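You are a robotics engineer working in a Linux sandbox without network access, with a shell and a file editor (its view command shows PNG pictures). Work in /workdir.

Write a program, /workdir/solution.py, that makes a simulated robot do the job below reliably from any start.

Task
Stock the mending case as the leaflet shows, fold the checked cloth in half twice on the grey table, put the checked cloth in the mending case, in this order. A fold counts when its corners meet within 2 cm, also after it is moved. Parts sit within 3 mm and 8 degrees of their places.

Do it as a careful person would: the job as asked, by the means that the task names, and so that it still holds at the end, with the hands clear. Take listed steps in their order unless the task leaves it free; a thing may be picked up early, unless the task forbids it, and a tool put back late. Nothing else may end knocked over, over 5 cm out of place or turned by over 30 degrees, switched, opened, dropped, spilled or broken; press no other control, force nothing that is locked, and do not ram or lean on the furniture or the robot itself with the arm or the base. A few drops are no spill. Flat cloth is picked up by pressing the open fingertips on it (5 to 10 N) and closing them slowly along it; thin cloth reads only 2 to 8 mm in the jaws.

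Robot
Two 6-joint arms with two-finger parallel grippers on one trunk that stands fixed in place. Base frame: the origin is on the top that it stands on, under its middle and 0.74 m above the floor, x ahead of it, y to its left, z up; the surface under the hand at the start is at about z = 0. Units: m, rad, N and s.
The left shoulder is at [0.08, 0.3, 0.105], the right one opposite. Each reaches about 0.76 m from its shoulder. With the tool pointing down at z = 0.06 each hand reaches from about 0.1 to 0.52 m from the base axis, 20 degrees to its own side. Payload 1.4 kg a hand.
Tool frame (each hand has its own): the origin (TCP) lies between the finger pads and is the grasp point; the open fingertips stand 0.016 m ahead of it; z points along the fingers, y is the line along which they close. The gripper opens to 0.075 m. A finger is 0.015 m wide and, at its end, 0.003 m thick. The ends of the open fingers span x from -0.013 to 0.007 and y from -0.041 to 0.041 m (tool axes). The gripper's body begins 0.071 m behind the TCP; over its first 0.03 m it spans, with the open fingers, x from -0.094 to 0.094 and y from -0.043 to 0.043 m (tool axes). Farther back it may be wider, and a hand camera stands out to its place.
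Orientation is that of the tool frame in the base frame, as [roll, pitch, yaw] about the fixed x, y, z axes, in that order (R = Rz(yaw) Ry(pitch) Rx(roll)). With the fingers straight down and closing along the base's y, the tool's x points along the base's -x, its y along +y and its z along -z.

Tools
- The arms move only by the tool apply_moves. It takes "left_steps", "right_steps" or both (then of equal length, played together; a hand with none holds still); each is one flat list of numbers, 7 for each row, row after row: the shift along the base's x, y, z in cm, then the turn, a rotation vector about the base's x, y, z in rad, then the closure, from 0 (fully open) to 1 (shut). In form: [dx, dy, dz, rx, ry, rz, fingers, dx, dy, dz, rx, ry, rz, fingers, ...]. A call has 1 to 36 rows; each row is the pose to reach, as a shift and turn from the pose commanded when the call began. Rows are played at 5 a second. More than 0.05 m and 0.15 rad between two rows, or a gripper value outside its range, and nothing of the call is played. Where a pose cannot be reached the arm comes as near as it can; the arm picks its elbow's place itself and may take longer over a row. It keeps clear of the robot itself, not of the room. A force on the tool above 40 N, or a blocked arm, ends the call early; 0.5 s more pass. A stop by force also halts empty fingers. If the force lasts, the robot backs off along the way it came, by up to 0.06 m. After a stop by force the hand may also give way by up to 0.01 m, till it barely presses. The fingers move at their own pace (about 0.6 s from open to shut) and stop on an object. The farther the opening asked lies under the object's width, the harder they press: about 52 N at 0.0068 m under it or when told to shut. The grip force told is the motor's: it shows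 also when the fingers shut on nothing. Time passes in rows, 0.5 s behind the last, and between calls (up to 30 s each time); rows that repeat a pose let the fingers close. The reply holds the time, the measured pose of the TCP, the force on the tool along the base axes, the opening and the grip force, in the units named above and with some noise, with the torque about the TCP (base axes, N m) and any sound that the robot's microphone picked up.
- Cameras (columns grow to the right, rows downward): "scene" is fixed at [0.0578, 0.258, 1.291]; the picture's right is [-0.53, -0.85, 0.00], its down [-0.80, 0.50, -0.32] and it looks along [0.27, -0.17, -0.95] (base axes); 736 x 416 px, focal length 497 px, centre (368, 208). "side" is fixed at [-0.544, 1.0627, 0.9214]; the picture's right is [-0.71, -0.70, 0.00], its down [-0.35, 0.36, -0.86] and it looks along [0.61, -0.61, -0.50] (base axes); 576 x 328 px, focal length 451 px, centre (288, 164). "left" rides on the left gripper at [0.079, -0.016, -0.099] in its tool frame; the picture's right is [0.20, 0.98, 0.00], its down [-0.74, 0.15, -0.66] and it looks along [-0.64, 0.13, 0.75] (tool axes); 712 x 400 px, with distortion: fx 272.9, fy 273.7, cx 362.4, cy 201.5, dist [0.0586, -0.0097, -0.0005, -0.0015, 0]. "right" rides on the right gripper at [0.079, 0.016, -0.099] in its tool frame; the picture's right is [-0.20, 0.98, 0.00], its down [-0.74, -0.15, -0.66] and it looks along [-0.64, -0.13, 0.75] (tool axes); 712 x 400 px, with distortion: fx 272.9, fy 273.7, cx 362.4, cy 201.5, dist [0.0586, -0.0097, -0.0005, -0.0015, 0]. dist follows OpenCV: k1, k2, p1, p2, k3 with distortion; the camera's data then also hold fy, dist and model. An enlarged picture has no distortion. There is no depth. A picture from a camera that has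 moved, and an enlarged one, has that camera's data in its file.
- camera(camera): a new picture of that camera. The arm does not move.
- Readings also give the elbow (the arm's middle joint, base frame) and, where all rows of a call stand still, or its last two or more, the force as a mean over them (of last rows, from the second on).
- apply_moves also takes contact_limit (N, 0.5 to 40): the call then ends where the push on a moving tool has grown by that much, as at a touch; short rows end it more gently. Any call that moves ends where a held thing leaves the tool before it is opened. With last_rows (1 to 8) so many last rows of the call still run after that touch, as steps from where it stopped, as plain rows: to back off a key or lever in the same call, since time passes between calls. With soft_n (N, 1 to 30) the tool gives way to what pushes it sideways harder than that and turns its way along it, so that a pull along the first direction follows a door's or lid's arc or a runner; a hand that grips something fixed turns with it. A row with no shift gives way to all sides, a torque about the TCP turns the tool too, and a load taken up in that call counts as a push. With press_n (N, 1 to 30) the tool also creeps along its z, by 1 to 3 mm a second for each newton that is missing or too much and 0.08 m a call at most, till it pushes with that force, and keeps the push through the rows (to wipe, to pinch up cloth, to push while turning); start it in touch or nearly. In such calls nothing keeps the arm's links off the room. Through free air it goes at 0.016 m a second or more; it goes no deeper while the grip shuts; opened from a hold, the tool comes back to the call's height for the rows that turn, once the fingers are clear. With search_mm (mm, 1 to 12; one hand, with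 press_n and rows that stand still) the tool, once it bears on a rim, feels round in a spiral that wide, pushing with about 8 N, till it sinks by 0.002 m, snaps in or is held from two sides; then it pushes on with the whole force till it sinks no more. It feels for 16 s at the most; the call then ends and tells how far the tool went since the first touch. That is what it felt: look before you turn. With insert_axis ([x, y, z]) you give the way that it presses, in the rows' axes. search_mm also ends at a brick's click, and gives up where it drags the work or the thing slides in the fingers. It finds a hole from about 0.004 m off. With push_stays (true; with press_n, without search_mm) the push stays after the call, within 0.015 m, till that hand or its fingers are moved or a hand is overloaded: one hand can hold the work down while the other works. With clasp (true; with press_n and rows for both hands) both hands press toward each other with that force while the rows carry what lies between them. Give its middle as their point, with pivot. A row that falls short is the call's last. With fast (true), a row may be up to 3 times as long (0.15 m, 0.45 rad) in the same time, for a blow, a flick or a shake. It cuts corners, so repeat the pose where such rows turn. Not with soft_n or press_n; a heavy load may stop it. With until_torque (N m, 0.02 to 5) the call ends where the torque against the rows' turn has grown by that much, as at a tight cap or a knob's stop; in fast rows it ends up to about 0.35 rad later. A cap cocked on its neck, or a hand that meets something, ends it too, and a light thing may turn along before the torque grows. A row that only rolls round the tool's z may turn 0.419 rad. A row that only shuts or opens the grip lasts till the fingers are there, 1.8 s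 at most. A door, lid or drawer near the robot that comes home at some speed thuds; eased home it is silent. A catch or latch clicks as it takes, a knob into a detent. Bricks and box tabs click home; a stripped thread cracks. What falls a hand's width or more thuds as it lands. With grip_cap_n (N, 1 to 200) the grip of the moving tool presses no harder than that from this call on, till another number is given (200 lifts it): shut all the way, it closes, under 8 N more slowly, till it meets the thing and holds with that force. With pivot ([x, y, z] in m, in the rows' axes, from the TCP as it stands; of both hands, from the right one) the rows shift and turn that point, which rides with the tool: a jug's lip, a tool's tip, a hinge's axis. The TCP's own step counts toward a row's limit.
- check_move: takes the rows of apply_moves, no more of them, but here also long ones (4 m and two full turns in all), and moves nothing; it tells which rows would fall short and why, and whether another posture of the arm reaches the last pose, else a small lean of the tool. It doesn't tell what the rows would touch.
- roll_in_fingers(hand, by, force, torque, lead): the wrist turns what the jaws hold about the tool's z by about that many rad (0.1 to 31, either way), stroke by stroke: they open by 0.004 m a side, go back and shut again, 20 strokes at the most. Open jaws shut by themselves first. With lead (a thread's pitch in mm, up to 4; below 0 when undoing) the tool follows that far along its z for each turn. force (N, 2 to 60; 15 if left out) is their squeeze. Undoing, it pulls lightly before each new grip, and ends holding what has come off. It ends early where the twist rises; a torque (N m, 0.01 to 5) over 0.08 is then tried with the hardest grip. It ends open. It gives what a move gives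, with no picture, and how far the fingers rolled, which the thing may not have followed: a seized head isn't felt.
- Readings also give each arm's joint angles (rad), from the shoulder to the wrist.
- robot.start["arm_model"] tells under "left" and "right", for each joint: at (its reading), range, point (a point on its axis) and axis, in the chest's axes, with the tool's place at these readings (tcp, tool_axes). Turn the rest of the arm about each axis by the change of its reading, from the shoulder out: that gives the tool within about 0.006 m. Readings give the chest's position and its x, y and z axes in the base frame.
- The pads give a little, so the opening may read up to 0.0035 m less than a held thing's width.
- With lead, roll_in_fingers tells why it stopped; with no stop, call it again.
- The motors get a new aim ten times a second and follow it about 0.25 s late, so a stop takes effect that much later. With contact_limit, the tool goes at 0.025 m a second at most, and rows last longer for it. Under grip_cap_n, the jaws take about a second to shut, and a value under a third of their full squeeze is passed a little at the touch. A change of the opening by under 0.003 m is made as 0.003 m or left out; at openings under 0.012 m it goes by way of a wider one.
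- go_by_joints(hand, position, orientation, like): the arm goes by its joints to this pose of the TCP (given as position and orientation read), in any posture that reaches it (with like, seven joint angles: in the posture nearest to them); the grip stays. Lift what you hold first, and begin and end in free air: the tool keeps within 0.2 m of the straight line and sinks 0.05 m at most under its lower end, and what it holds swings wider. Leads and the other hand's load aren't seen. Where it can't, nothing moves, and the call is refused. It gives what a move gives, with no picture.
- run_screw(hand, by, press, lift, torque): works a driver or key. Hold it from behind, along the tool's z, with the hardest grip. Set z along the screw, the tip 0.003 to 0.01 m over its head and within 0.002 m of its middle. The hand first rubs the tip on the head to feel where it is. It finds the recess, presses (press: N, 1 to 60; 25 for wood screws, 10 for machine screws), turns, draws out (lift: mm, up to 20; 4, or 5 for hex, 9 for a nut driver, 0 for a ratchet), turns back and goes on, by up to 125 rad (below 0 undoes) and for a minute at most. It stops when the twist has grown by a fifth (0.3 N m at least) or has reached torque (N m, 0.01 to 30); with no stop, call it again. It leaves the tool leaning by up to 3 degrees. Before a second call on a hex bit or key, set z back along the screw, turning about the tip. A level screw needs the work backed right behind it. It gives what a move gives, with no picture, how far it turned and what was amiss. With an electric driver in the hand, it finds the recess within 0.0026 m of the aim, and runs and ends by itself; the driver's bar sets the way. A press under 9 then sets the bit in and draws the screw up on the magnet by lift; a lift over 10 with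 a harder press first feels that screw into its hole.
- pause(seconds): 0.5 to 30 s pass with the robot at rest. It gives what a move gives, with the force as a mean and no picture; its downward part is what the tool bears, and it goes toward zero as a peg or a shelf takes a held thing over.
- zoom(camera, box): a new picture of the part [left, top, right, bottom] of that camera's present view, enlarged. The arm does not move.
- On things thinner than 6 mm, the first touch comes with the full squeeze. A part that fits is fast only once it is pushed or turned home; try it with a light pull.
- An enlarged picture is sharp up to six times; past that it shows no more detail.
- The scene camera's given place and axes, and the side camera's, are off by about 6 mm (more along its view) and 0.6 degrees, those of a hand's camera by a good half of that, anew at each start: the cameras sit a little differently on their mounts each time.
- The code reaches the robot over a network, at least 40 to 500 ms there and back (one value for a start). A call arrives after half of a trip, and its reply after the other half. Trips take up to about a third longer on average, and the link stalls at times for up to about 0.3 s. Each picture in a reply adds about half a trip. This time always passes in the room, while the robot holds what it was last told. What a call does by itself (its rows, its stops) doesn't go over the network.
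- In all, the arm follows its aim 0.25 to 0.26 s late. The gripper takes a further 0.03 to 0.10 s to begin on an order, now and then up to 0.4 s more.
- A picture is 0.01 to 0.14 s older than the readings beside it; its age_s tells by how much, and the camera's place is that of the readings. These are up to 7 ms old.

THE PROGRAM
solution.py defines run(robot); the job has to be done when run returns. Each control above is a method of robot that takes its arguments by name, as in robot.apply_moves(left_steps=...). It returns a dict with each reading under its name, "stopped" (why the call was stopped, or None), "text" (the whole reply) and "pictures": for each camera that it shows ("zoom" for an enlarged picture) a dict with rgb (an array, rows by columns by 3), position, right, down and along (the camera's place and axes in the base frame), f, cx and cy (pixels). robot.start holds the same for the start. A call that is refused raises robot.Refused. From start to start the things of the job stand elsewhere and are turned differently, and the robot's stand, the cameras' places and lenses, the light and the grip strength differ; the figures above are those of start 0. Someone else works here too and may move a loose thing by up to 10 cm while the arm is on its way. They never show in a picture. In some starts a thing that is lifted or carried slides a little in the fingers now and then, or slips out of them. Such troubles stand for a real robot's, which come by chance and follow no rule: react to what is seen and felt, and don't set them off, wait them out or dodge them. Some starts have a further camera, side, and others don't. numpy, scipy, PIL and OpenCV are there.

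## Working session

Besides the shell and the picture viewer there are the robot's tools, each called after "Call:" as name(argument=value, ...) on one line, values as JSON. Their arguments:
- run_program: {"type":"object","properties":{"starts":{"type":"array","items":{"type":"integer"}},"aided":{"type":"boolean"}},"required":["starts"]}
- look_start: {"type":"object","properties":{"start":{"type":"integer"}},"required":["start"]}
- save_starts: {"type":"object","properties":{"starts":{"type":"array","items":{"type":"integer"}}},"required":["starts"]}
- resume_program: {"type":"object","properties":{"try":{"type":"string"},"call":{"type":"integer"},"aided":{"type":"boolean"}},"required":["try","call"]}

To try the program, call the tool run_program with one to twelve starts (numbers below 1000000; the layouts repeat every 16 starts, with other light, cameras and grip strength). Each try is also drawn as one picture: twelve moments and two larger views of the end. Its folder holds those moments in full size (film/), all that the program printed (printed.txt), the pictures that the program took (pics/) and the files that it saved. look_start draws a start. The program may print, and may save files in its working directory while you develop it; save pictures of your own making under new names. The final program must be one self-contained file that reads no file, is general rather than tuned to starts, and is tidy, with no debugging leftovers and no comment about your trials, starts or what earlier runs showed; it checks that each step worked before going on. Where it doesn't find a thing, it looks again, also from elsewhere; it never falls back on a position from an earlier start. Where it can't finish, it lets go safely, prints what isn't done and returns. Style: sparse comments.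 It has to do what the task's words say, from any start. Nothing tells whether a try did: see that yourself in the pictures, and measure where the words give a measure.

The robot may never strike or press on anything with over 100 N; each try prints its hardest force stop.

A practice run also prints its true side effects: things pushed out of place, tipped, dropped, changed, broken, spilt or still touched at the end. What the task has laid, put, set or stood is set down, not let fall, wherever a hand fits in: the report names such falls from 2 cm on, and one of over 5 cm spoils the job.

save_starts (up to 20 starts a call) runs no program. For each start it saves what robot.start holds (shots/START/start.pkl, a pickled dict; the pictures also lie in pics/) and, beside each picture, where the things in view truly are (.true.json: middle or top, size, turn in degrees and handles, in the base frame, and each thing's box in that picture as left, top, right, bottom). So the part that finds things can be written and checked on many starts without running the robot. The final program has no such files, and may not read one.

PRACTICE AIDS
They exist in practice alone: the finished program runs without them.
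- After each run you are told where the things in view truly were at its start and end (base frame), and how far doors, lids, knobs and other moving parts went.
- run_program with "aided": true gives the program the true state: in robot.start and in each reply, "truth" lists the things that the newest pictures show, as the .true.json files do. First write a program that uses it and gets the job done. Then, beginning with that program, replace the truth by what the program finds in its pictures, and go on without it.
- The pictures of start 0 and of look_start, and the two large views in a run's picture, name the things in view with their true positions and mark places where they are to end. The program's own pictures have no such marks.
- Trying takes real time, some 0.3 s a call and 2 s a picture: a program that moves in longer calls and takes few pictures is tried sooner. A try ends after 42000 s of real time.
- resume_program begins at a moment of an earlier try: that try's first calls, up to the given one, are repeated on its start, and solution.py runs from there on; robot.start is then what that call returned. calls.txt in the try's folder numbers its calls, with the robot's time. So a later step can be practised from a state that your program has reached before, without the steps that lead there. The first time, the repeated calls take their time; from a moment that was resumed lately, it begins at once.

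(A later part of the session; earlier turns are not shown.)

Call:
run_program(starts=[13,29,45,61,77,93,109,125,141,157,173,189], aided=true)

```text
start 13: the program ran to its end; ended at 222 s after 116 calls; force stops 0; side effects: none; picture: runs/034_start13/film.png
truly, at the start (base frame, m): cotton spool middle [0.056, -0.473, 0.017], turned -27.0 degrees; cotton spool middle [0.288, -0.62, 0.017], turned 107.0 degrees; cotton spool middle [0.468, -0.498, 0.017], turned 150.0 degrees; cotton spool middle [0.14, -0.47, 0.017], turned 128.0 degrees; cotton spool middle [0.198, -0.545, 0.017], turned -156.0 degrees; pin pot middle [0.396, -0.567, 0.013], turned 113.0 degrees; thimble middle [0.585, -0.343, 0.011], turned 150.0 degrees; needle tube middle [0.487, -0.581, 0.031], turned -117.0 degrees; tape measure middle [0.256, -0.475, 0.008], turned 70.0 degrees; checked cloth middle [0.334, 0.066, 0.001], its own corners [[0.168, 0.244, 0.002], [0.159, -0.089, 0.001], [0.491, -0.105, 0.001], [0.5, 0.229, 0.001]], 100% lying open; grey table top [0.298, -0.07, 0.0], turned -90.0 degrees; mending case top [0.391, -0.292, 0.005], turned -90.0 degrees; mending kit leaflet middle [0.613, 0.055, 0.143], turned -87.0 degrees
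truly, at the end (base frame, m): cotton spool middle [0.056, -0.473, 0.017], turned -27.0 degrees; cotton spool middle [0.288, -0.62, 0.017], turned 107.0 degrees; cotton spool middle [0.468, -0.498, 0.017], turned 150.0 degrees; cotton spool middle [0.14, -0.47, 0.017], turned 128.0 degrees; cotton spool middle [0.198, -0.545, 0.017], turned -156.0 degrees; pin pot middle [0.396, -0.567, 0.013], turned 113.0 degrees; thimble middle [0.585, -0.343, 0.011], turned 150.0 degrees; needle tube middle [0.487, -0.581, 0.031], turned -117.0 degrees; tape measure middle [0.256, -0.475, 0.008], turned 70.0 degrees; checked cloth middle [0.379, -0.285, 0.011], its own corners [[0.458, -0.192, 0.012], [0.46, -0.212, 0.01], [0.441, -0.212, 0.017], [0.449, -0.193, 0.006]], 26% lying open; grey table top [0.298, -0.07, 0.0], turned -90.0 degrees; mending case top [0.391, -0.292, 0.005], turned -90.0 degrees; mending kit leaflet middle [0.613, 0.055, 0.143], turned -87.0 degrees

start 29: the program ran to its end; ended at 212 s after 113 calls; force stops 0; side effects: none; picture: runs/034_start29/film.png
truly, at the start (base frame, m): cotton spool middle [0.056, -0.473, 0.017], turned -27.0 degrees; cotton spool middle [0.288, -0.62, 0.017], turned 107.0 degrees; cotton spool middle [0.468, -0.498, 0.017], turned 150.0 degrees; cotton spool middle [0.14, -0.47, 0.017], turned 128.0 degrees; cotton spool middle [0.198, -0.545, 0.017], turned -156.0 degrees; pin pot middle [0.396, -0.567, 0.013], turned 113.0 degrees; thimble middle [0.585, -0.343, 0.011], turned 150.0 degrees; needle tube middle [0.487, -0.581, 0.031], turned -117.0 degrees; tape measure middle [0.256, -0.475, 0.008], turned 70.0 degrees; checked cloth middle [0.334, 0.066, 0.001], its own corners [[0.168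, 0.244, 0.002], [0.159, -0.089, 0.001], [0.491, -0.105, 0.001], [0.5, 0.229, 0.001]], 100% lying open; grey table top [0.298, -0.07, 0.0], turned -90.0 degrees; mending case top [0.391, -0.292, 0.005], turned -90.0 degrees; mending kit leaflet middle [0.613, 0.055, 0.143], turned -87.0 degrees
truly, at the end (base frame, m): cotton spool middle [0.056, -0.473, 0.017], turned -27.0 degrees; cotton spool middle [0.288, -0.62, 0.017], turned 107.0 degrees; cotton spool middle [0.468, -0.498, 0.017], turned 150.0 degrees; cotton spool middle [0.14, -0.47, 0.017], turned 128.0 degrees; cotton spool middle [0.198, -0.545, 0.017], turned -156.0 degrees; pin pot middle [0.396, -0.567, 0.013], turned 113.0 degrees; thimble middle [0.585, -0.343, 0.011], turned 150.0 degrees; needle tube middle [0.487, -0.581, 0.031], turned -117.0 degrees; tape measure middle [0.256, -0.475, 0.008], turned 70.0 degrees; checked cloth middle [0.374, -0.283, 0.011], its own corners [[0.293, -0.204, 0.008], [0.301, -0.215, 0.023], [0.287, -0.206, 0.006], [0.302, -0.205, 0.012]], 26% lying open; grey table top [0.298, -0.07, 0.0], turned -90.0 degrees; mending case top [0.391, -0.292, 0.005], turned -90.0 degrees; mending kit leaflet middle [0.613, 0.055, 0.143], turned -87.0 degrees; mending case middle [0.348, -0.292, 0.017], turned -90.0 degrees

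start 45: the program ran to its end; ended at 106 s after 63 calls; force stops 0; side effects: pressing cloth is still touched; picture: runs/034_start45/film.png
truly, at the start (base frame, m): cotton spool middle [0.056, -0.473, 0.017], turned -27.0 degrees; cotton spool middle [0.288, -0.62, 0.017], turned 107.0 degrees; cotton spool middle [0.468, -0.498, 0.017], turned 150.0 degrees; cotton spool middle [0.14, -0.47, 0.017], turned 128.0 degrees; cotton spool middle [0.198, -0.545, 0.017], turned -156.0 degrees; pin pot middle [0.396, -0.567, 0.013], turned 113.0 degrees; thimble middle [0.585, -0.343, 0.011], turned 150.0 degrees; needle tube middle [0.487, -0.581, 0.031], turned -117.0 degrees; tape measure middle [0.256, -0.475, 0.008], turned 70.0 degrees; checked cloth middle [0.334, 0.066, 0.001], its own corners [[0.168, 0.244, 0.002], [0.159, -0.089, 0.001], [0.491, -0.105, 0.001], [0.5, 0.229, 0.001]], 100% lying open; grey table top [0.298, -0.07, 0.0], turned -90.0 degrees; mending case top [0.391, -0.292, 0.005], turned -90.0 degrees; mending kit leaflet middle [0.613, 0.055, 0.143], turned -87.0 degrees
truly, at the end (base frame, m): cotton spool middle [0.056, -0.473, 0.017], turned -27.0 degrees; cotton spool middle [0.288, -0.62, 0.017], turned 107.0 degrees; cotton spool middle [0.468, -0.498, 0.017], turned 150.0 degrees; pin pot middle [0.396, -0.567, 0.013], turned 113.0 degrees; thimble middle [0.585, -0.343, 0.011], turned 150.0 degrees; needle tube middle [0.487, -0.581, 0.031], turned -117.0 degrees; tape measure middle [0.256, -0.475, 0.008], turned 70.0 degrees; checked cloth middle [0.312, 0.076, 0.004], its own corners [[0.391, 0.243, 0.001], [0.382, -0.079, 0.016], [0.382, -0.085, 0.001], [0.373, 0.246, 0.001]], 49% lying open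; grey table top [0.298, -0.07, 0.0], turned -90.0 degrees; mending case top [0.391, -0.292, 0.005], turned -90.0 degrees; mending case middle [0.348, -0.292, 0.017], turned -90.0 degrees; mending kit leaflet middle [0.613, 0.055, 0.143], turned -87.0 degrees

start 61: the program ran to its end; ended at 215 s after 115 calls; force stops 0; side effects: none; picture: runs/034_start61/film.png
truly, at the start (base frame, m): cotton spool middle [0.056, -0.473, 0.017], turned -27.0 degrees; cotton spool middle [0.288, -0.62, 0.017], turned 107.0 degrees; cotton spool middle [0.468, -0.498, 0.017], turned 150.0 degrees; cotton spool middle [0.14, -0.47, 0.017], turned 128.0 degrees; cotton spool middle [0.198, -0.545, 0.017], turned -156.0 degrees; pin pot middle [0.396, -0.567, 0.013], turned 113.0 degrees; thimble middle [0.585, -0.343, 0.011], turned 150.0 degrees; needle tube middle [0.487, -0.581, 0.031], turned -117.0 degrees; tape measure middle [0.256, -0.475, 0.008], turned 70.0 degrees; checked cloth middle [0.334, 0.066, 0.001], its own corners [[0.168, 0.244, 0.002], [0.159, -0.089, 0.001], [0.491, -0.105, 0.001], [0.5, 0.229, 0.001]], 100% lying open; grey table top [0.298, -0.07, 0.0], turned -90.0 degrees; mending case top [0.391, -0.292, 0.005], turned -90.0 degrees; mending kit leaflet middle [0.613, 0.055, 0.143], turned -87.0 degrees
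truly, at the end (base frame, m): cotton spool middle [0.056, -0.473, 0.017], turned -27.0 degrees; cotton spool middle [0.288, -0.62, 0.017], turned 107.0 degrees; cotton spool middle [0.468, -0.498, 0.017], turned 150.0 degrees; cotton spool middle [0.14, -0.47, 0.017], turned 128.0 degrees; cotton spool middle [0.198, -0.545, 0.017], turned -156.0 degrees; pin pot middle [0.396, -0.567, 0.013], turned 113.0 degrees; thimble middle [0.585, -0.343, 0.011], turned 150.0 degrees; needle tube middle [0.487, -0.581, 0.031], turned -117.0 degrees; tape measure middle [0.256, -0.475, 0.008], turned 70.0 degrees; checked cloth middle [0.378, -0.277, 0.01], its own corners [[0.304, -0.188, 0.007], [0.304, -0.207, 0.016], [0.3, -0.194, 0.008], [0.316, -0.187, 0.013]], 27% lying open; grey table top [0.298, -0.07, 0.0], turned -90.0 degrees; mending case top [0.391, -0.292, 0.005], turned -90.0 degrees

start 77: the program ran to its end; ended at 206 s after 118 calls; force stops 0; side effects: none; picture: runs/034_start77/film.png
truly, at the start (base frame, m): cotton spool middle [0.056, -0.473, 0.017], turned -27.0 degrees; cotton spool middle [0.288, -0.62, 0.017], turned 107.0 degrees; cotton spool middle [0.468, -0.498, 0.017], turned 150.0 degrees; cotton spool middle [0.14, -0.47, 0.017], turned 128.0 degrees; cotton spool middle [0.198, -0.545, 0.017], turned -156.0 degrees; pin pot middle [0.396, -0.567, 0.013], turned 113.0 degrees; thimble middle [0.585, -0.343, 0.011], turned 150.0 degrees; needle tube middle [0.487, -0.581, 0.031], turned -117.0 degrees; tape measure middle [0.256, -0.475, 0.008], turned 70.0 degrees; checked cloth middle [0.334, 0.066, 0.001], its own corners [[0.168, 0.244, 0.002], [0.159, -0.089, 0.001], [0.491, -0.105, 0.001], [0.5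, 0.229, 0.001]], 100% lying open; grey table top [0.298, -0.07, 0.0], turned -90.0 degrees; mending case top [0.391, -0.292, 0.005], turned -90.0 degrees; mending kit leaflet middle [0.613, 0.055, 0.143], turned -87.0 degrees
truly, at the end (base frame, m): cotton spool middle [0.056, -0.473, 0.017], turned -27.0 degrees; cotton spool middle [0.288, -0.62, 0.017], turned 107.0 degrees; cotton spool middle [0.468, -0.498, 0.017], turned 150.0 degrees; cotton spool middle [0.14, -0.47, 0.017], turned 128.0 degrees; cotton spool middle [0.198, -0.545, 0.017], turned -156.0 degrees; pin pot middle [0.396, -0.567, 0.013], turned 113.0 degrees; thimble middle [0.585, -0.343, 0.011], turned 150.0 degrees; needle tube middle [0.487, -0.581, 0.031], turned -117.0 degrees; tape measure middle [0.256, -0.475, 0.008], turned 70.0 degrees; checked cloth middle [0.382, -0.285, 0.011], its own corners [[0.466, -0.195, 0.012], [0.468, -0.219, 0.012], [0.443, -0.22, 0.019], [0.457, -0.197, 0.006]], 27% lying open; grey table top [0.298, -0.07, 0.0], turned -90.0 degrees; mending case top [0.391, -0.292, 0.005], turned -90.0 degrees; mending kit leaflet middle [0.613, 0.055, 0.143], turned -87.0 degrees

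start 93: the program ran to its end; ended at 214 s after 117 calls; force stops 0; side effects: none; picture: runs/034_start93/film.png
truly, at the start (base frame, m): cotton spool middle [0.056, -0.473, 0.017], turned -27.0 degrees; cotton spool middle [0.288, -0.62, 0.017], turned 107.0 degrees; cotton spool middle [0.468, -0.498, 0.017], turned 150.0 degrees; cotton spool middle [0.14, -0.47, 0.017], turned 128.0 degrees; cotton spool middle [0.198, -0.545, 0.017], turned -156.0 degrees; pin pot middle [0.396, -0.567, 0.013], turned 113.0 degrees; thimble middle [0.585, -0.343, 0.011], turned 150.0 degrees; needle tube middle [0.487, -0.581, 0.031], turned -117.0 degrees; tape measure middle [0.256, -0.475, 0.008], turned 70.0 degrees; checked cloth middle [0.334, 0.066, 0.001], its own corners [[0.168, 0.244, 0.002], [0.159, -0.089, 0.001], [0.491, -0.105, 0.001], [0.5, 0.229, 0.001]], 100% lying open; grey table top [0.298, -0.07, 0.0], turned -90.0 degrees; mending case top [0.391, -0.292, 0.005], turned -90.0 degrees; mending kit leaflet middle [0.613, 0.055, 0.143], turned -87.0 degrees
truly, at the end (base frame, m): cotton spool middle [0.288, -0.62, 0.017], turned 107.0 degrees; cotton spool middle [0.468, -0.498, 0.017], turned 150.0 degrees; cotton spool middle [0.14, -0.47, 0.017], turned 128.0 degrees; cotton spool middle [0.198, -0.545, 0.017], turned -156.0 degrees; pin pot middle [0.396, -0.567, 0.013], turned 113.0 degrees; thimble middle [0.585, -0.343, 0.011], turned 150.0 degrees; needle tube middle [0.487, -0.581, 0.031], turned -117.0 degrees; tape measure middle [0.256, -0.475, 0.008], turned 70.0 degrees; checked cloth middle [0.382, -0.292, 0.011], its own corners [[0.295, -0.211, 0.007], [0.293, -0.235, 0.01], [0.4, -0.259, 0.008],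 [0.307, -0.212, 0.013]], 25% lying open; grey table top [0.298, -0.07, 0.0], turned -90.0 degrees; mending case top [0.391, -0.292, 0.005], turned -90.0 degrees

start 109: the program ran to its end; ended at 323 s after 194 calls; force stops 0; side effects: none; picture: runs/034_start109/film.png
truly, at the start (base frame, m): cotton spool middle [0.056, -0.473, 0.017], turned -27.0 degrees; cotton spool middle [0.288, -0.62, 0.017], turned 107.0 degrees; cotton spool middle [0.468, -0.498, 0.017], turned 150.0 degrees; cotton spool middle [0.14, -0.47, 0.017], turned 128.0 degrees; cotton spool middle [0.198, -0.545, 0.017], turned -156.0 degrees; pin pot middle [0.396, -0.567, 0.013], turned 113.0 degrees; thimble middle [0.585, -0.343, 0.011], turned 150.0 degrees; needle tube middle [0.487, -0.581, 0.031], turned -117.0 degrees; tape measure middle [0.256, -0.475, 0.008], turned 70.0 degrees; checked cloth middle [0.334, 0.066, 0.001], its own corners [[0.168, 0.244, 0.002], [0.159, -0.089, 0.001], [0.491, -0.105, 0.001], [0.5, 0.229, 0.001]], 100% lying open; grey table top [0.298, -0.07, 0.0], turned -90.0 degrees; mending case top [0.391, -0.292, 0.005], turned -90.0 degrees; mending kit leaflet middle [0.613, 0.055, 0.143], turned -87.0 degrees
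truly, at the end (base frame, m): cotton spool middle [0.056, -0.473, 0.017], turned -27.0 degrees; cotton spool middle [0.288, -0.62, 0.017], turned 107.0 degrees; cotton spool middle [0.468, -0.498, 0.017], turned 150.0 degrees; cotton spool middle [0.14, -0.47, 0.017], turned 128.0 degrees; cotton spool middle [0.198, -0.545, 0.017], turned -156.0 degrees; pin pot middle [0.396, -0.567, 0.013], turned 113.0 degrees; thimble middle [0.585, -0.343, 0.011], turned 150.0 degrees; needle tube middle [0.487, -0.581, 0.031], turned -117.0 degrees; tape measure middle [0.256, -0.475, 0.008], turned 70.0 degrees; checked cloth middle [0.379, -0.285, 0.01], its own corners [[0.428, -0.199, 0.037], [0.444, -0.213, 0.008], [0.443, -0.21, 0.025], [0.45, -0.198, 0.006]], 25% lying open; grey table top [0.298, -0.07, 0.0], turned -90.0 degrees; mending case top [0.391, -0.292, 0.005], turned -90.0 degrees; mending kit leaflet middle [0.613, 0.055, 0.143], turned -87.0 degrees

start 125: the program ran to its end; ended at 321 s after 196 calls; force stops 0; side effects: none; picture: runs/034_start125/film.png
truly, at the start (base frame, m): cotton spool middle [0.056, -0.473, 0.017], turned -27.0 degrees; cotton spool middle [0.288, -0.62, 0.017], turned 107.0 degrees; cotton spool middle [0.468, -0.498, 0.017], turned 150.0 degrees; cotton spool middle [0.14, -0.47, 0.017], turned 128.0 degrees; cotton spool middle [0.198, -0.545, 0.017], turned -156.0 degrees; pin pot middle [0.396, -0.567, 0.013], turned 113.0 degrees; thimble middle [0.585, -0.343, 0.011], turned 150.0 degrees; needle tube middle [0.487, -0.581, 0.031], turned -117.0 degrees; tape measure middle [0.256, -0.475, 0.008], turned 70.0 degrees; checked cloth middle [0.334, 0.066, 0.001], its own corners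 [[0.168, 0.244, 0.002], [0.159, -0.089, 0.001], [0.491, -0.105, 0.001], [0.5, 0.229, 0.001]], 100% lying open; grey table top [0.298, -0.07, 0.0], turned -90.0 degrees; mending case top [0.391, -0.292, 0.005], turned -90.0 degrees; mending kit leaflet middle [0.613, 0.055, 0.143], turned -87.0 degrees; mending case middle [0.348, -0.292, 0.017], turned -90.0 degrees
truly, at the end (base frame, m): cotton spool middle [0.056, -0.473, 0.017], turned -27.0 degrees; cotton spool middle [0.288, -0.62, 0.017], turned 107.0 degrees; cotton spool middle [0.468, -0.498, 0.017], turned 150.0 degrees; cotton spool middle [0.14, -0.47, 0.017], turned 128.0 degrees; cotton spool middle [0.198, -0.545, 0.017], turned -156.0 degrees; pin pot middle [0.396, -0.567, 0.013], turned 113.0 degrees; thimble middle [0.585, -0.343, 0.011], turned 150.0 degrees; needle tube middle [0.487, -0.581, 0.031], turned -117.0 degrees; tape measure middle [0.256, -0.475, 0.008], turned 70.0 degrees; checked cloth middle [0.377, -0.289, 0.011], its own corners [[0.304, -0.191, 0.007], [0.293, -0.231, 0.016], [0.288, -0.222, 0.006], [0.317, -0.198, 0.015]], 27% lying open; grey table top [0.298, -0.07, 0.0], turned -90.0 degrees; mending case top [0.391, -0.292, 0.005], turned -90.0 degrees

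start 141: the program ran to its end; ended at 240 s after 142 calls; force stops 0; side effects: pressing cloth is still touched; picture: runs/034_start141/film.png
truly, at the start (base frame, m): cotton spool middle [0.056, -0.473, 0.017], turned -27.0 degrees; cotton spool middle [0.288, -0.62, 0.017], turned 107.0 degrees; cotton spool middle [0.468, -0.498, 0.017], turned 150.0 degrees; cotton spool middle [0.14, -0.47, 0.017], turned 128.0 degrees; cotton spool middle [0.198, -0.545, 0.017], turned -156.0 degrees; pin pot middle [0.396, -0.567, 0.013], turned 113.0 degrees; thimble middle [0.585, -0.343, 0.011], turned 150.0 degrees; needle tube middle [0.487, -0.581, 0.031], turned -117.0 degrees; tape measure middle [0.256, -0.475, 0.008], turned 70.0 degrees; checked cloth middle [0.334, 0.066, 0.001], its own corners [[0.168, 0.244, 0.002], [0.159, -0.089, 0.001], [0.491, -0.105, 0.001], [0.5, 0.229, 0.001]], 100% lying open; grey table top [0.298, -0.07, 0.0], turned -90.0 degrees; mending case top [0.391, -0.292, 0.005], turned -90.0 degrees; mending kit leaflet middle [0.613, 0.055, 0.143], turned -87.0 degrees; mending case middle [0.348, -0.292, 0.017], turned -90.0 degrees
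truly, at the end (base frame, m): cotton spool middle [0.056, -0.473, 0.017], turned -27.0 degrees; cotton spool middle [0.288, -0.62, 0.017], turned 107.0 degrees; cotton spool middle [0.468, -0.498, 0.017], turned 150.0 degrees; cotton spool middle [0.198, -0.545, 0.017], turned -156.0 degrees; pin pot middle [0.396, -0.567, 0.013], turned 113.0 degrees; thimble middle [0.585, -0.343, 0.011], turned 150.0 degrees; needle tube middle [0.487, -0.581, 0.031], turned -117.0 degrees; tape measure middle [0.256, -0.475, 0.008], turned 70.0 degrees; checked cloth middle [0.329, 0.073, 0.004], its own corners [[0.409, 0.24, 0.015], [0.394, -0.078, 0.024], [0.38, -0.093, 0.011], [0.408, 0.233, 0.001]], 49% lying open; grey table top [0.298, -0.07, 0.0], turned -90.0 degrees; mending case top [0.391, -0.292, 0.005], turned -90.0 degrees; mending case middle [0.348, -0.292, 0.017], turned -90.0 degrees; mending kit leaflet middle [0.613, 0.055, 0.143], turned -87.0 degrees

start 157: the program ran to its end; ended at 341 s after 194 calls; force stops 0; side effects: none; picture: runs/034_start157/film.png
truly, at the start (base frame, m): cotton spool middle [0.056, -0.473, 0.017], turned -27.0 degrees; cotton spool middle [0.288, -0.62, 0.017], turned 107.0 degrees; cotton spool middle [0.468, -0.498, 0.017], turned 150.0 degrees; cotton spool middle [0.14, -0.47, 0.017], turned 128.0 degrees; cotton spool middle [0.198, -0.545, 0.017], turned -156.0 degrees; pin pot middle [0.396, -0.567, 0.013], turned 113.0 degrees; thimble middle [0.585, -0.343, 0.011], turned 150.0 degrees; needle tube middle [0.487, -0.581, 0.031], turned -117.0 degrees; tape measure middle [0.256, -0.475, 0.008], turned 70.0 degrees; checked cloth middle [0.334, 0.066, 0.001], its own corners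 [[0.168, 0.244, 0.002], [0.159, -0.089, 0.001], [0.491, -0.105, 0.001], [0.5, 0.229, 0.001]], 100% lying open; grey table top [0.298, -0.07, 0.0], turned -90.0 degrees; mending case top [0.391, -0.292, 0.005], turned -90.0 degrees; mending kit leaflet middle [0.613, 0.055, 0.143], turned -87.0 degrees; mending case middle [0.348, -0.292, 0.017], turned -90.0 degrees
truly, at the end (base frame, m): cotton spool middle [0.288, -0.62, 0.017], turned 107.0 degrees; cotton spool middle [0.468, -0.498, 0.017], turned 150.0 degrees; cotton spool middle [0.14, -0.47, 0.017], turned 128.0 degrees; cotton spool middle [0.198, -0.545, 0.017], turned -156.0 degrees; pin pot middle [0.396, -0.567, 0.013], turned 113.0 degrees; thimble middle [0.585, -0.343, 0.011], turned 150.0 degrees; needle tube middle [0.487, -0.581, 0.031], turned -117.0 degrees; tape measure middle [0.256, -0.475, 0.008], turned 70.0 degrees; checked cloth middle [0.389, -0.291, 0.01], its own corners [[0.314, -0.202, 0.007], [0.314, -0.216, 0.015], [0.311, -0.209, 0.006], [0.327, -0.2, 0.013]], 27% lying open; grey table top [0.298, -0.07, 0.0], turned -90.0 degrees; mending case top [0.391, -0.292, 0.005], turned -90.0 degrees

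start 173: the program ran to its end; ended at 402 s after 196 calls; force stops 0; side effects: none; picture: runs/034_start173/film.png
truly, at the start (base frame, m): cotton spool middle [0.056, -0.473, 0.017], turned -27.0 degrees; cotton spool middle [0.288, -0.62, 0.017], turned 107.0 degrees; cotton spool middle [0.468, -0.498, 0.017], turned 150.0 degrees; cotton spool middle [0.14, -0.47, 0.017], turned 128.0 degrees; cotton spool middle [0.198, -0.545, 0.017], turned -156.0 degrees; pin pot middle [0.396, -0.567, 0.013], turned 113.0 degrees; thimble middle [0.585, -0.343, 0.011], turned 150.0 degrees; needle tube middle [0.487, -0.581, 0.031], turned -117.0 degrees; tape measure middle [0.256, -0.475, 0.008], turned 70.0 degrees; checked cloth middle [0.334, 0.066, 0.001], its own corners [[0.168, 0.244, 0.002], [0.159, -0.089, 0.001], [0.491, -0.105, 0.001], [0.5, 0.229, 0.001]], 100% lying open; grey table top [0.298, -0.07, 0.0], turned -90.0 degrees; mending case top [0.391, -0.292, 0.005], turned -90.0 degrees; mending kit leaflet middle [0.613, 0.055, 0.143], turned -87.0 degrees; mending case middle [0.348, -0.292, 0.017], turned -90.0 degrees
truly, at the end (base frame, m): cotton spool middle [0.056, -0.473, 0.017], turned -27.0 degrees; cotton spool middle [0.288, -0.62, 0.017], turned 107.0 degrees; cotton spool middle [0.468, -0.498, 0.017], turned 150.0 degrees; cotton spool middle [0.14, -0.47, 0.017], turned 128.0 degrees; cotton spool middle [0.198, -0.545, 0.017], turned -156.0 degrees; pin pot middle [0.396, -0.567, 0.013], turned 113.0 degrees; thimble middle [0.585, -0.343, 0.011], turned 150.0 degrees; needle tube middle [0.487, -0.581, 0.031], turned -117.0 degrees; tape measure middle [0.256, -0.475, 0.008], turned 70.0 degrees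; checked cloth middle [0.385, -0.273, 0.009], its own corners [[0.468, -0.186, 0.007], [0.463, -0.188, 0.013], [0.455, -0.206, 0.015], [0.453, -0.186, 0.006]], 27% lying open; grey table top [0.298, -0.07, 0.0], turned -90.0 degrees; mending case top [0.391, -0.292, 0.005], turned -90.0 degrees; mending kit leaflet middle [0.613, 0.055, 0.143], turned -87.0 degrees; mending case middle [0.348, -0.292, 0.017], turned -90.0 degrees

start 189: the program ran to its end; ended at 350 s after 199 calls; force stops 0; side effects: none; picture: runs/034_start189/film.png
truly, at the start (base frame, m): cotton spool middle [0.056, -0.473, 0.017], turned -27.0 degrees; cotton spool middle [0.288, -0.62, 0.017], turned 107.0 degrees; cotton spool middle [0.468, -0.498, 0.017], turned 150.0 degrees; cotton spool middle [0.14, -0.47, 0.017], turned 128.0 degrees; cotton spool middle [0.198, -0.545, 0.017], turned -156.0 degrees; pin pot middle [0.396, -0.567, 0.013], turned 113.0 degrees; thimble middle [0.585, -0.343, 0.011], turned 150.0 degrees; needle tube middle [0.487, -0.581, 0.031], turned -117.0 degrees; tape measure middle [0.256, -0.475, 0.008], turned 70.0 degrees; checked cloth middle [0.334, 0.066, 0.001], its own corners [[0.168, 0.244, 0.002], [0.159, -0.089, 0.001], [0.491, -0.105, 0.001], [0.5, 0.229, 0.001]], 100% lying open; grey table top [0.298, -0.07, 0.0], turned -90.0 degrees; mending case top [0.391, -0.292, 0.005], turned -90.0 degrees; mending kit leaflet middle [0.613, 0.055, 0.143], turned -87.0 degrees; mending case middle [0.348, -0.292, 0.017], turned -90.0 degrees
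truly, at the end (base frame, m): cotton spool middle [0.056, -0.473, 0.017], turned -27.0 degrees; cotton spool middle [0.288, -0.62, 0.017], turned 107.0 degrees; cotton spool middle [0.468, -0.498, 0.017], turned 150.0 degrees; cotton spool middle [0.14, -0.47, 0.017], turned 128.0 degrees; cotton spool middle [0.198, -0.545, 0.017], turned -156.0 degrees; pin pot middle [0.396, -0.567, 0.013], turned 113.0 degrees; thimble middle [0.585, -0.343, 0.011], turned 150.0 degrees; needle tube middle [0.487, -0.581, 0.031], turned -117.0 degrees; tape measure middle [0.256, -0.475, 0.008], turned 70.0 degrees; checked cloth middle [0.366, -0.278, 0.011], its own corners [[0.281, -0.185, 0.023], [0.281, -0.296, 0.028], [0.344, -0.194, 0.01], [0.292, -0.182, 0.026]], 30% lying open; grey table top [0.298, -0.07, 0.0], turned -90.0 degrees; mending case top [0.391, -0.292, 0.005], turned -90.0 degrees
```

```bash
cd /workdir && for s in 109 125 141 157 173 189; do cp runs/034_start$s/state_rig.pkl rigs/$s.pkl; done; ./cg 034 | grep -Ev '^(down|laid)' | sed 's/^sheet.*\] [0-9.]* |/sheet/'
```

```text
== 13
GAP 2.8 2.8
open | 03:49,-2 z7,1 12:53,-8 z5,1 | max 53 0.02 0.51
smooth | 03:3,-2 z16,1 12:0,-13 z17,1 | max 20 0.017 0.52
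sheet 03:3,-2 z16,1 12:0,-13 z17,1 | max 20 0.017 0.52
GAP 3.2
open | @380,241 12,9,13 -12,-14,4 -6,-1,21 6,7,1 | max 34 0.036 0.26
smooth | @381,236 10,18,11 -3,2,5 -11,-36,37 3,16,1 | max 63 0.037 0.27
stroke | @366,231 10,21,9 -6,3,4 -4,-41,25 2,18,1 | max 65 0.033 0.27
sheet @366,231 10,21,9 -6,3,4 -4,-41,25 2,18,1 | max 65 0.033 0.27
sheet @460,44 12,19,9 -6,3,4 -9,-40,25 4,17,1 | max 64 0.033 0.26
GAP 3.4
sheet @452,-202 6,10,12 8,-10,10 -11,-10,17 -3,9,6 | max 26 0.033 0.26
== 29
GAP 2.3 2.6
open | 03:34,-3 z2,16 12:49,6 z1,5 | max 49 0.021 0.49
smooth | 03:12,-1 z2,13 12:-5,8 z1,13 | max 16 0.016 0.52
sheet 03:12,-1 z2,13 12:-5,8 z1,13 | max 16 0.016 0.52
GAP 3.5
open | @231,240 -1,7,2 0,-17,39 -11,5,24 11,6,10 | max 44 0.039 0.25
smooth | @242,220 -11,24,1 22,-73,5 -10,26,2 0,23,10 | max 104 0.035 0.26
stroke | @229,224 -13,26,1 29,-78,5 -12,26,2 -3,26,9 | max 111 0.035 0.27
sheet @229,224 -13,26,1 29,-78,5 -12,26,2 -3,26,9 | max 111 0.035 0.27
sheet @326,26 -14,25,1 30,-76,5 -13,26,2 -4,25,9 | max 110 0.034 0.27
GAP 3.4
sheet @296,-208 -3,4,8 5,-8,23 -9,2,6 6,2,12 | max 23 0.038 0.26
== 45
GAP 2.2 2.2
open | 03:49,2 z25,1 12:47,-5 z4,1 | max 54 0.025 0.5
smooth | 03:-19,5 z1,1 12:-4,-10 z16,1 | max 19 0.017 0.51
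sheet 03:-19,5 z1,1 12:-4,-10 z16,1 | max 19 0.017 0.51
GAP 1.9
CRASH ~~~~~~~^^^^^^^^^^^^^^^^^^^^^^^^^ File "solution.py", line 1770, in pinch raise Trouble('the fingers did not catch the cloth') <run_path>.Trouble: the fingers did not catch the cloth 
== 61
GAP 2.7 2.4
open | 03:30,-3 z2,17 12:57,5 z1,6 | max 57 0.019 0.5
smooth | 03:15,-2 z2,12 12:0,9 z1,15 | max 18 0.016 0.52
sheet 03:15,-2 z2,12 12:0,9 z1,15 | max 18 0.016 0.52
GAP 3.9
open | @248,239 -2,1,2 0,-4,24 -6,2,2 10,2,7 | max 23 0.03 0.27
smooth | @251,222 -10,20,1 16,-58,16 -9,18,5 2,20,8 | max 82 0.03 0.26
stroke | @232,243 -2,1,2 -1,-2,11 -7,0,1 9,2,5 | max 16 0.03 0.27
sheet @232,243 -2,1,2 -1,-2,11 -7,0,1 9,2,5 | max 16 0.03 0.27
sheet @316,57 -4,1,2 8,-3,9 -10,0,1 6,2,5 | max 19 0.03 0.28
GAP 7.5
sheet @306,-194 -2,6,7 -2,-13,16 -6,0,8 10,7,13 | max 23 0.034 0.27
== 77
GAP 2.6 2.6
open | 03:54,-6 z8,1 12:59,-12 z8,1 | max 60 0.019 0.51
smooth | 03:-1,-4 z14,1 12:-10,-17 z13,1 | max 23 0.016 0.52
sheet 03:-1,-4 z14,1 12:-10,-17 z13,1 | max 23 0.016 0.52
GAP 2.9
open | @386,239 8,9,6 6,-6,12 -14,-6,18 0,4,1 | max 29 0.032 0.27
smooth | @387,227 9,20,6 5,4,10 -14,-38,28 0,14,1 | max 66 0.032 0.27
stroke | @374,222 5,21,6 11,7,8 -14,-44,24 -3,15,1 | max 70 0.031 0.27
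sheet @374,222 5,21,6 11,7,8 -14,-44,24 -3,15,1 | max 70 0.031 0.27
sheet @462,44 8,19,6 11,4,8 -19,-37,30 -1,14,1 | max 66 0.031 0.28
GAP 2.6
sheet @458,-208 8,13,12 10,-11,12 -16,-12,19 -2,11,6 | max 34 0.033 0.27
== 93
GAP 2.5 2.7
open | 03:37,-3 z2,16 12:50,8 z1,5 | max 50 0.017 0.49
smooth | 03:15,1 z2,12 12:-6,11 z1,13 | max 18 0.016 0.51
sheet 03:15,1 z2,12 12:-6,11 z1,13 | max 18 0.016 0.51
GAP 3.4
open | @268,228 -30,16,2 -22,4,8 70,-39,3 -18,18,8 | max 115 0.03 0.26
smooth | @266,218 -30,19,2 -26,-2,9 72,-36,3 -16,20,10 | max 115 0.024 0.27
stroke | @250,216 -29,16,2 -29,-6,7 76,-28,5 -17,18,9 | max 113 0.024 0.27
sheet @250,216 -29,16,2 -29,-6,7 76,-28,5 -17,18,9 | max 113 0.024 0.27
sheet @338,46 -26,20,2 -30,-2,7 70,-40,5 -14,21,9 | max 113 0.023 0.27
GAP 3.4
sheet @324,-229 -29,18,7 -31,-6,10 76,-30,8 -17,17,13 | max 115 0.029 0.25
== 109
case likeness 0.9214
GAP 2.7 2.2
open | 03:69,3 z16,1 12:49,-10 z4,1 | max 70 0.018 0.51
smooth | 03:67,0 z7,1 12:-4,-17 z15,1 | max 67 0.021 0.51
sheet 03:67,0 z7,1 12:-4,-17 z15,1 | max 67 0.021 0.51
GAP 2.7
open | @384,230 -38,8,4 -4,-18,11 14,0,28 26,10,1 | max 64 0.031 0.26
smooth | @390,229 -28,9,16 -2,-16,6 11,0,21 19,7,1 | max 49 0.026 0.26
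stroke | @433,248 -26,12,12 -4,-14,4 14,-3,21 15,5,1 | max 43 0.024 0.26
sheet @433,248 -26,12,12 -4,-14,4 14,-3,21 15,5,1 | max 43 0.024 0.26
sheet @444,50 -28,8,12 -2,-14,3 15,-1,22 14,7,1 | max 45 0.025 0.26
GAP 3.0
sheet @441,-205 -13,6,37 3,-8,8 2,-5,25 9,7,6 | max 38 0.037 0.25
== 125
case likeness 0.8546
GAP 2.2 2.6
open | 03:26,-3 z2,16 12:59,9 z1,5 | max 59 0.026 0.5
smooth | 03:15,0 z2,14 12:-3,9 z1,16 | max 19 0.016 0.52
sheet 03:15,0 z2,14 12:-3,9 z1,16 | max 19 0.016 0.52
GAP 3.0
open | @254,222 -14,23,2 38,-59,9 -22,12,1 -2,24,10 | max 97 0.028 0.27
smooth | @250,214 -15,27,2 29,-63,5 -13,10,3 0,27,13 | max 100 0.029 0.27
stroke | @197,233 -18,25,2 36,-60,5 -15,8,3 -3,27,13 | max 100 0.025 0.27
sheet @197,233 -18,25,2 36,-60,5 -15,8,3 -3,27,13 | max 100 0.025 0.27
sheet @320,40 -16,27,2 30,-65,5 -14,10,3 0,27,13 | max 102 0.024 0.27
GAP 4.1
sheet @300,-210 4,20,7 -8,-20,16 -12,-12,6 16,12,15 | max 42 0.035 0.27
== 141
case likeness 0.8749
GAP 2.7 2.9
open | 03:49,-4 z26,1 12:35,-35 z26,1 | max 55 0.027 0.51
smooth | 03:-1,-6 z15,1 12:3,-18 z17,1 | max 24 0.017 0.53
sheet 03:-1,-6 z15,1 12:3,-18 z17,1 | max 24 0.017 0.53
GAP 2.2
CRASH ~~~~~~~^^^^^^^^^^^^^^^^^^^^^^^^^ File "solution.py", line 1770, in pinch raise Trouble('the fingers did not catch the cloth') <run_path>.Trouble: the fingers did not catch the cloth 
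== 157
case likeness 0.8734
GAP 2.6 2.6
open | 03:28,-1 z2,16 12:59,13 z1,8 | max 60 0.028 0.49
smooth | 03:15,2 z2,13 12:-8,11 z1,12 | max 18 0.016 0.52
sheet 03:15,2 z2,13 12:-8,11 z1,12 | max 18 0.016 0.52
GAP 4.2
open | @236,242 0,1,2 -3,-4,16 -8,-2,1 12,4,8 | max 22 0.035 0.27
smooth | @238,234 0,4,2 -2,-6,10 -8,-2,1 10,6,7 | max 20 0.023 0.27
stroke | @202,245 0,4,2 -2,-9,10 -8,-2,1 10,8,7 | max 21 0.022 0.28
sheet @202,245 0,4,2 -2,-9,10 -8,-2,1 10,8,7 | max 21 0.022 0.28
sheet @309,55 -1,4,2 -2,-8,10 -9,-2,1 11,6,6 | max 22 0.022 0.28
GAP 3.0
sheet @316,-207 -2,5,7 -2,-9,15 -6,-2,6 10,7,13 | max 20 0.032 0.27
== 173
case likeness 0.8393
GAP 2.5 2.5
open | 03:9,0 z12,1 12:64,-27 z3,1 | max 69 0.019 0.5
smooth | 03:-8,5 z14,1 12:-6,-10 z16,1 | max 19 0.018 0.51
sheet 03:-8,5 z14,1 12:-6,-10 z16,1 | max 19 0.018 0.51
GAP 2.9
open | @377,246 14,4,10 -5,0,10 -11,-8,34 1,5,1 | max 37 0.035 0.26
smooth | @378,223 14,22,9 3,19,11 -17,-65,9 1,24,1 | max 92 0.032 0.26
stroke | @372,220 12,22,5 10,18,9 -20,-62,16 -4,22,1 | max 90 0.032 0.26
sheet @372,220 12,22,5 10,18,9 -20,-62,16 -4,22,1 | max 90 0.032 0.26
sheet @459,42 12,18,5 10,16,9 -17,-54,25 -4,20,1 | max 80 0.032 0.25
GAP 7.9
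sheet @460,-192 8,6,7 3,4,13 -5,-14,15 -7,6,6 | max 25 0.03 0.27
== 189
case likeness 0.8662
GAP 2.7 2.7
open | 03:29,-1 z2,16 12:53,7 z1,7 | max 53 0.02 0.49
smooth | 03:15,0 z2,13 12:-4,9 z1,14 | max 18 0.016 0.52
sheet 03:15,0 z2,13 12:-4,9 z1,14 | max 18 0.016 0.52
GAP 7.3
open | 223,242,2 187,71,2 295,212,11 238,243,13 | max 78 0.033 0.33
smooth | 223,233,2 186,59,2 289,211,5 238,234,13 | max 69 0.031 0.33
stroke | 173,243,2 180,121,8 240,233,6 187,248,13 | max 67 0.033 0.29
sheet 173,243,2 180,121,8 240,233,6 187,248,13 | max 67 0.033 0.29
sheet 298,81,2 297,-42,8 364,65,6 313,84,13 | max 68 0.031 0.3
GAP 2.7
sheet 281,-185,23 281,-296,28 344,-194,10 292,-182,26 | max 114 0.036 0.3
```

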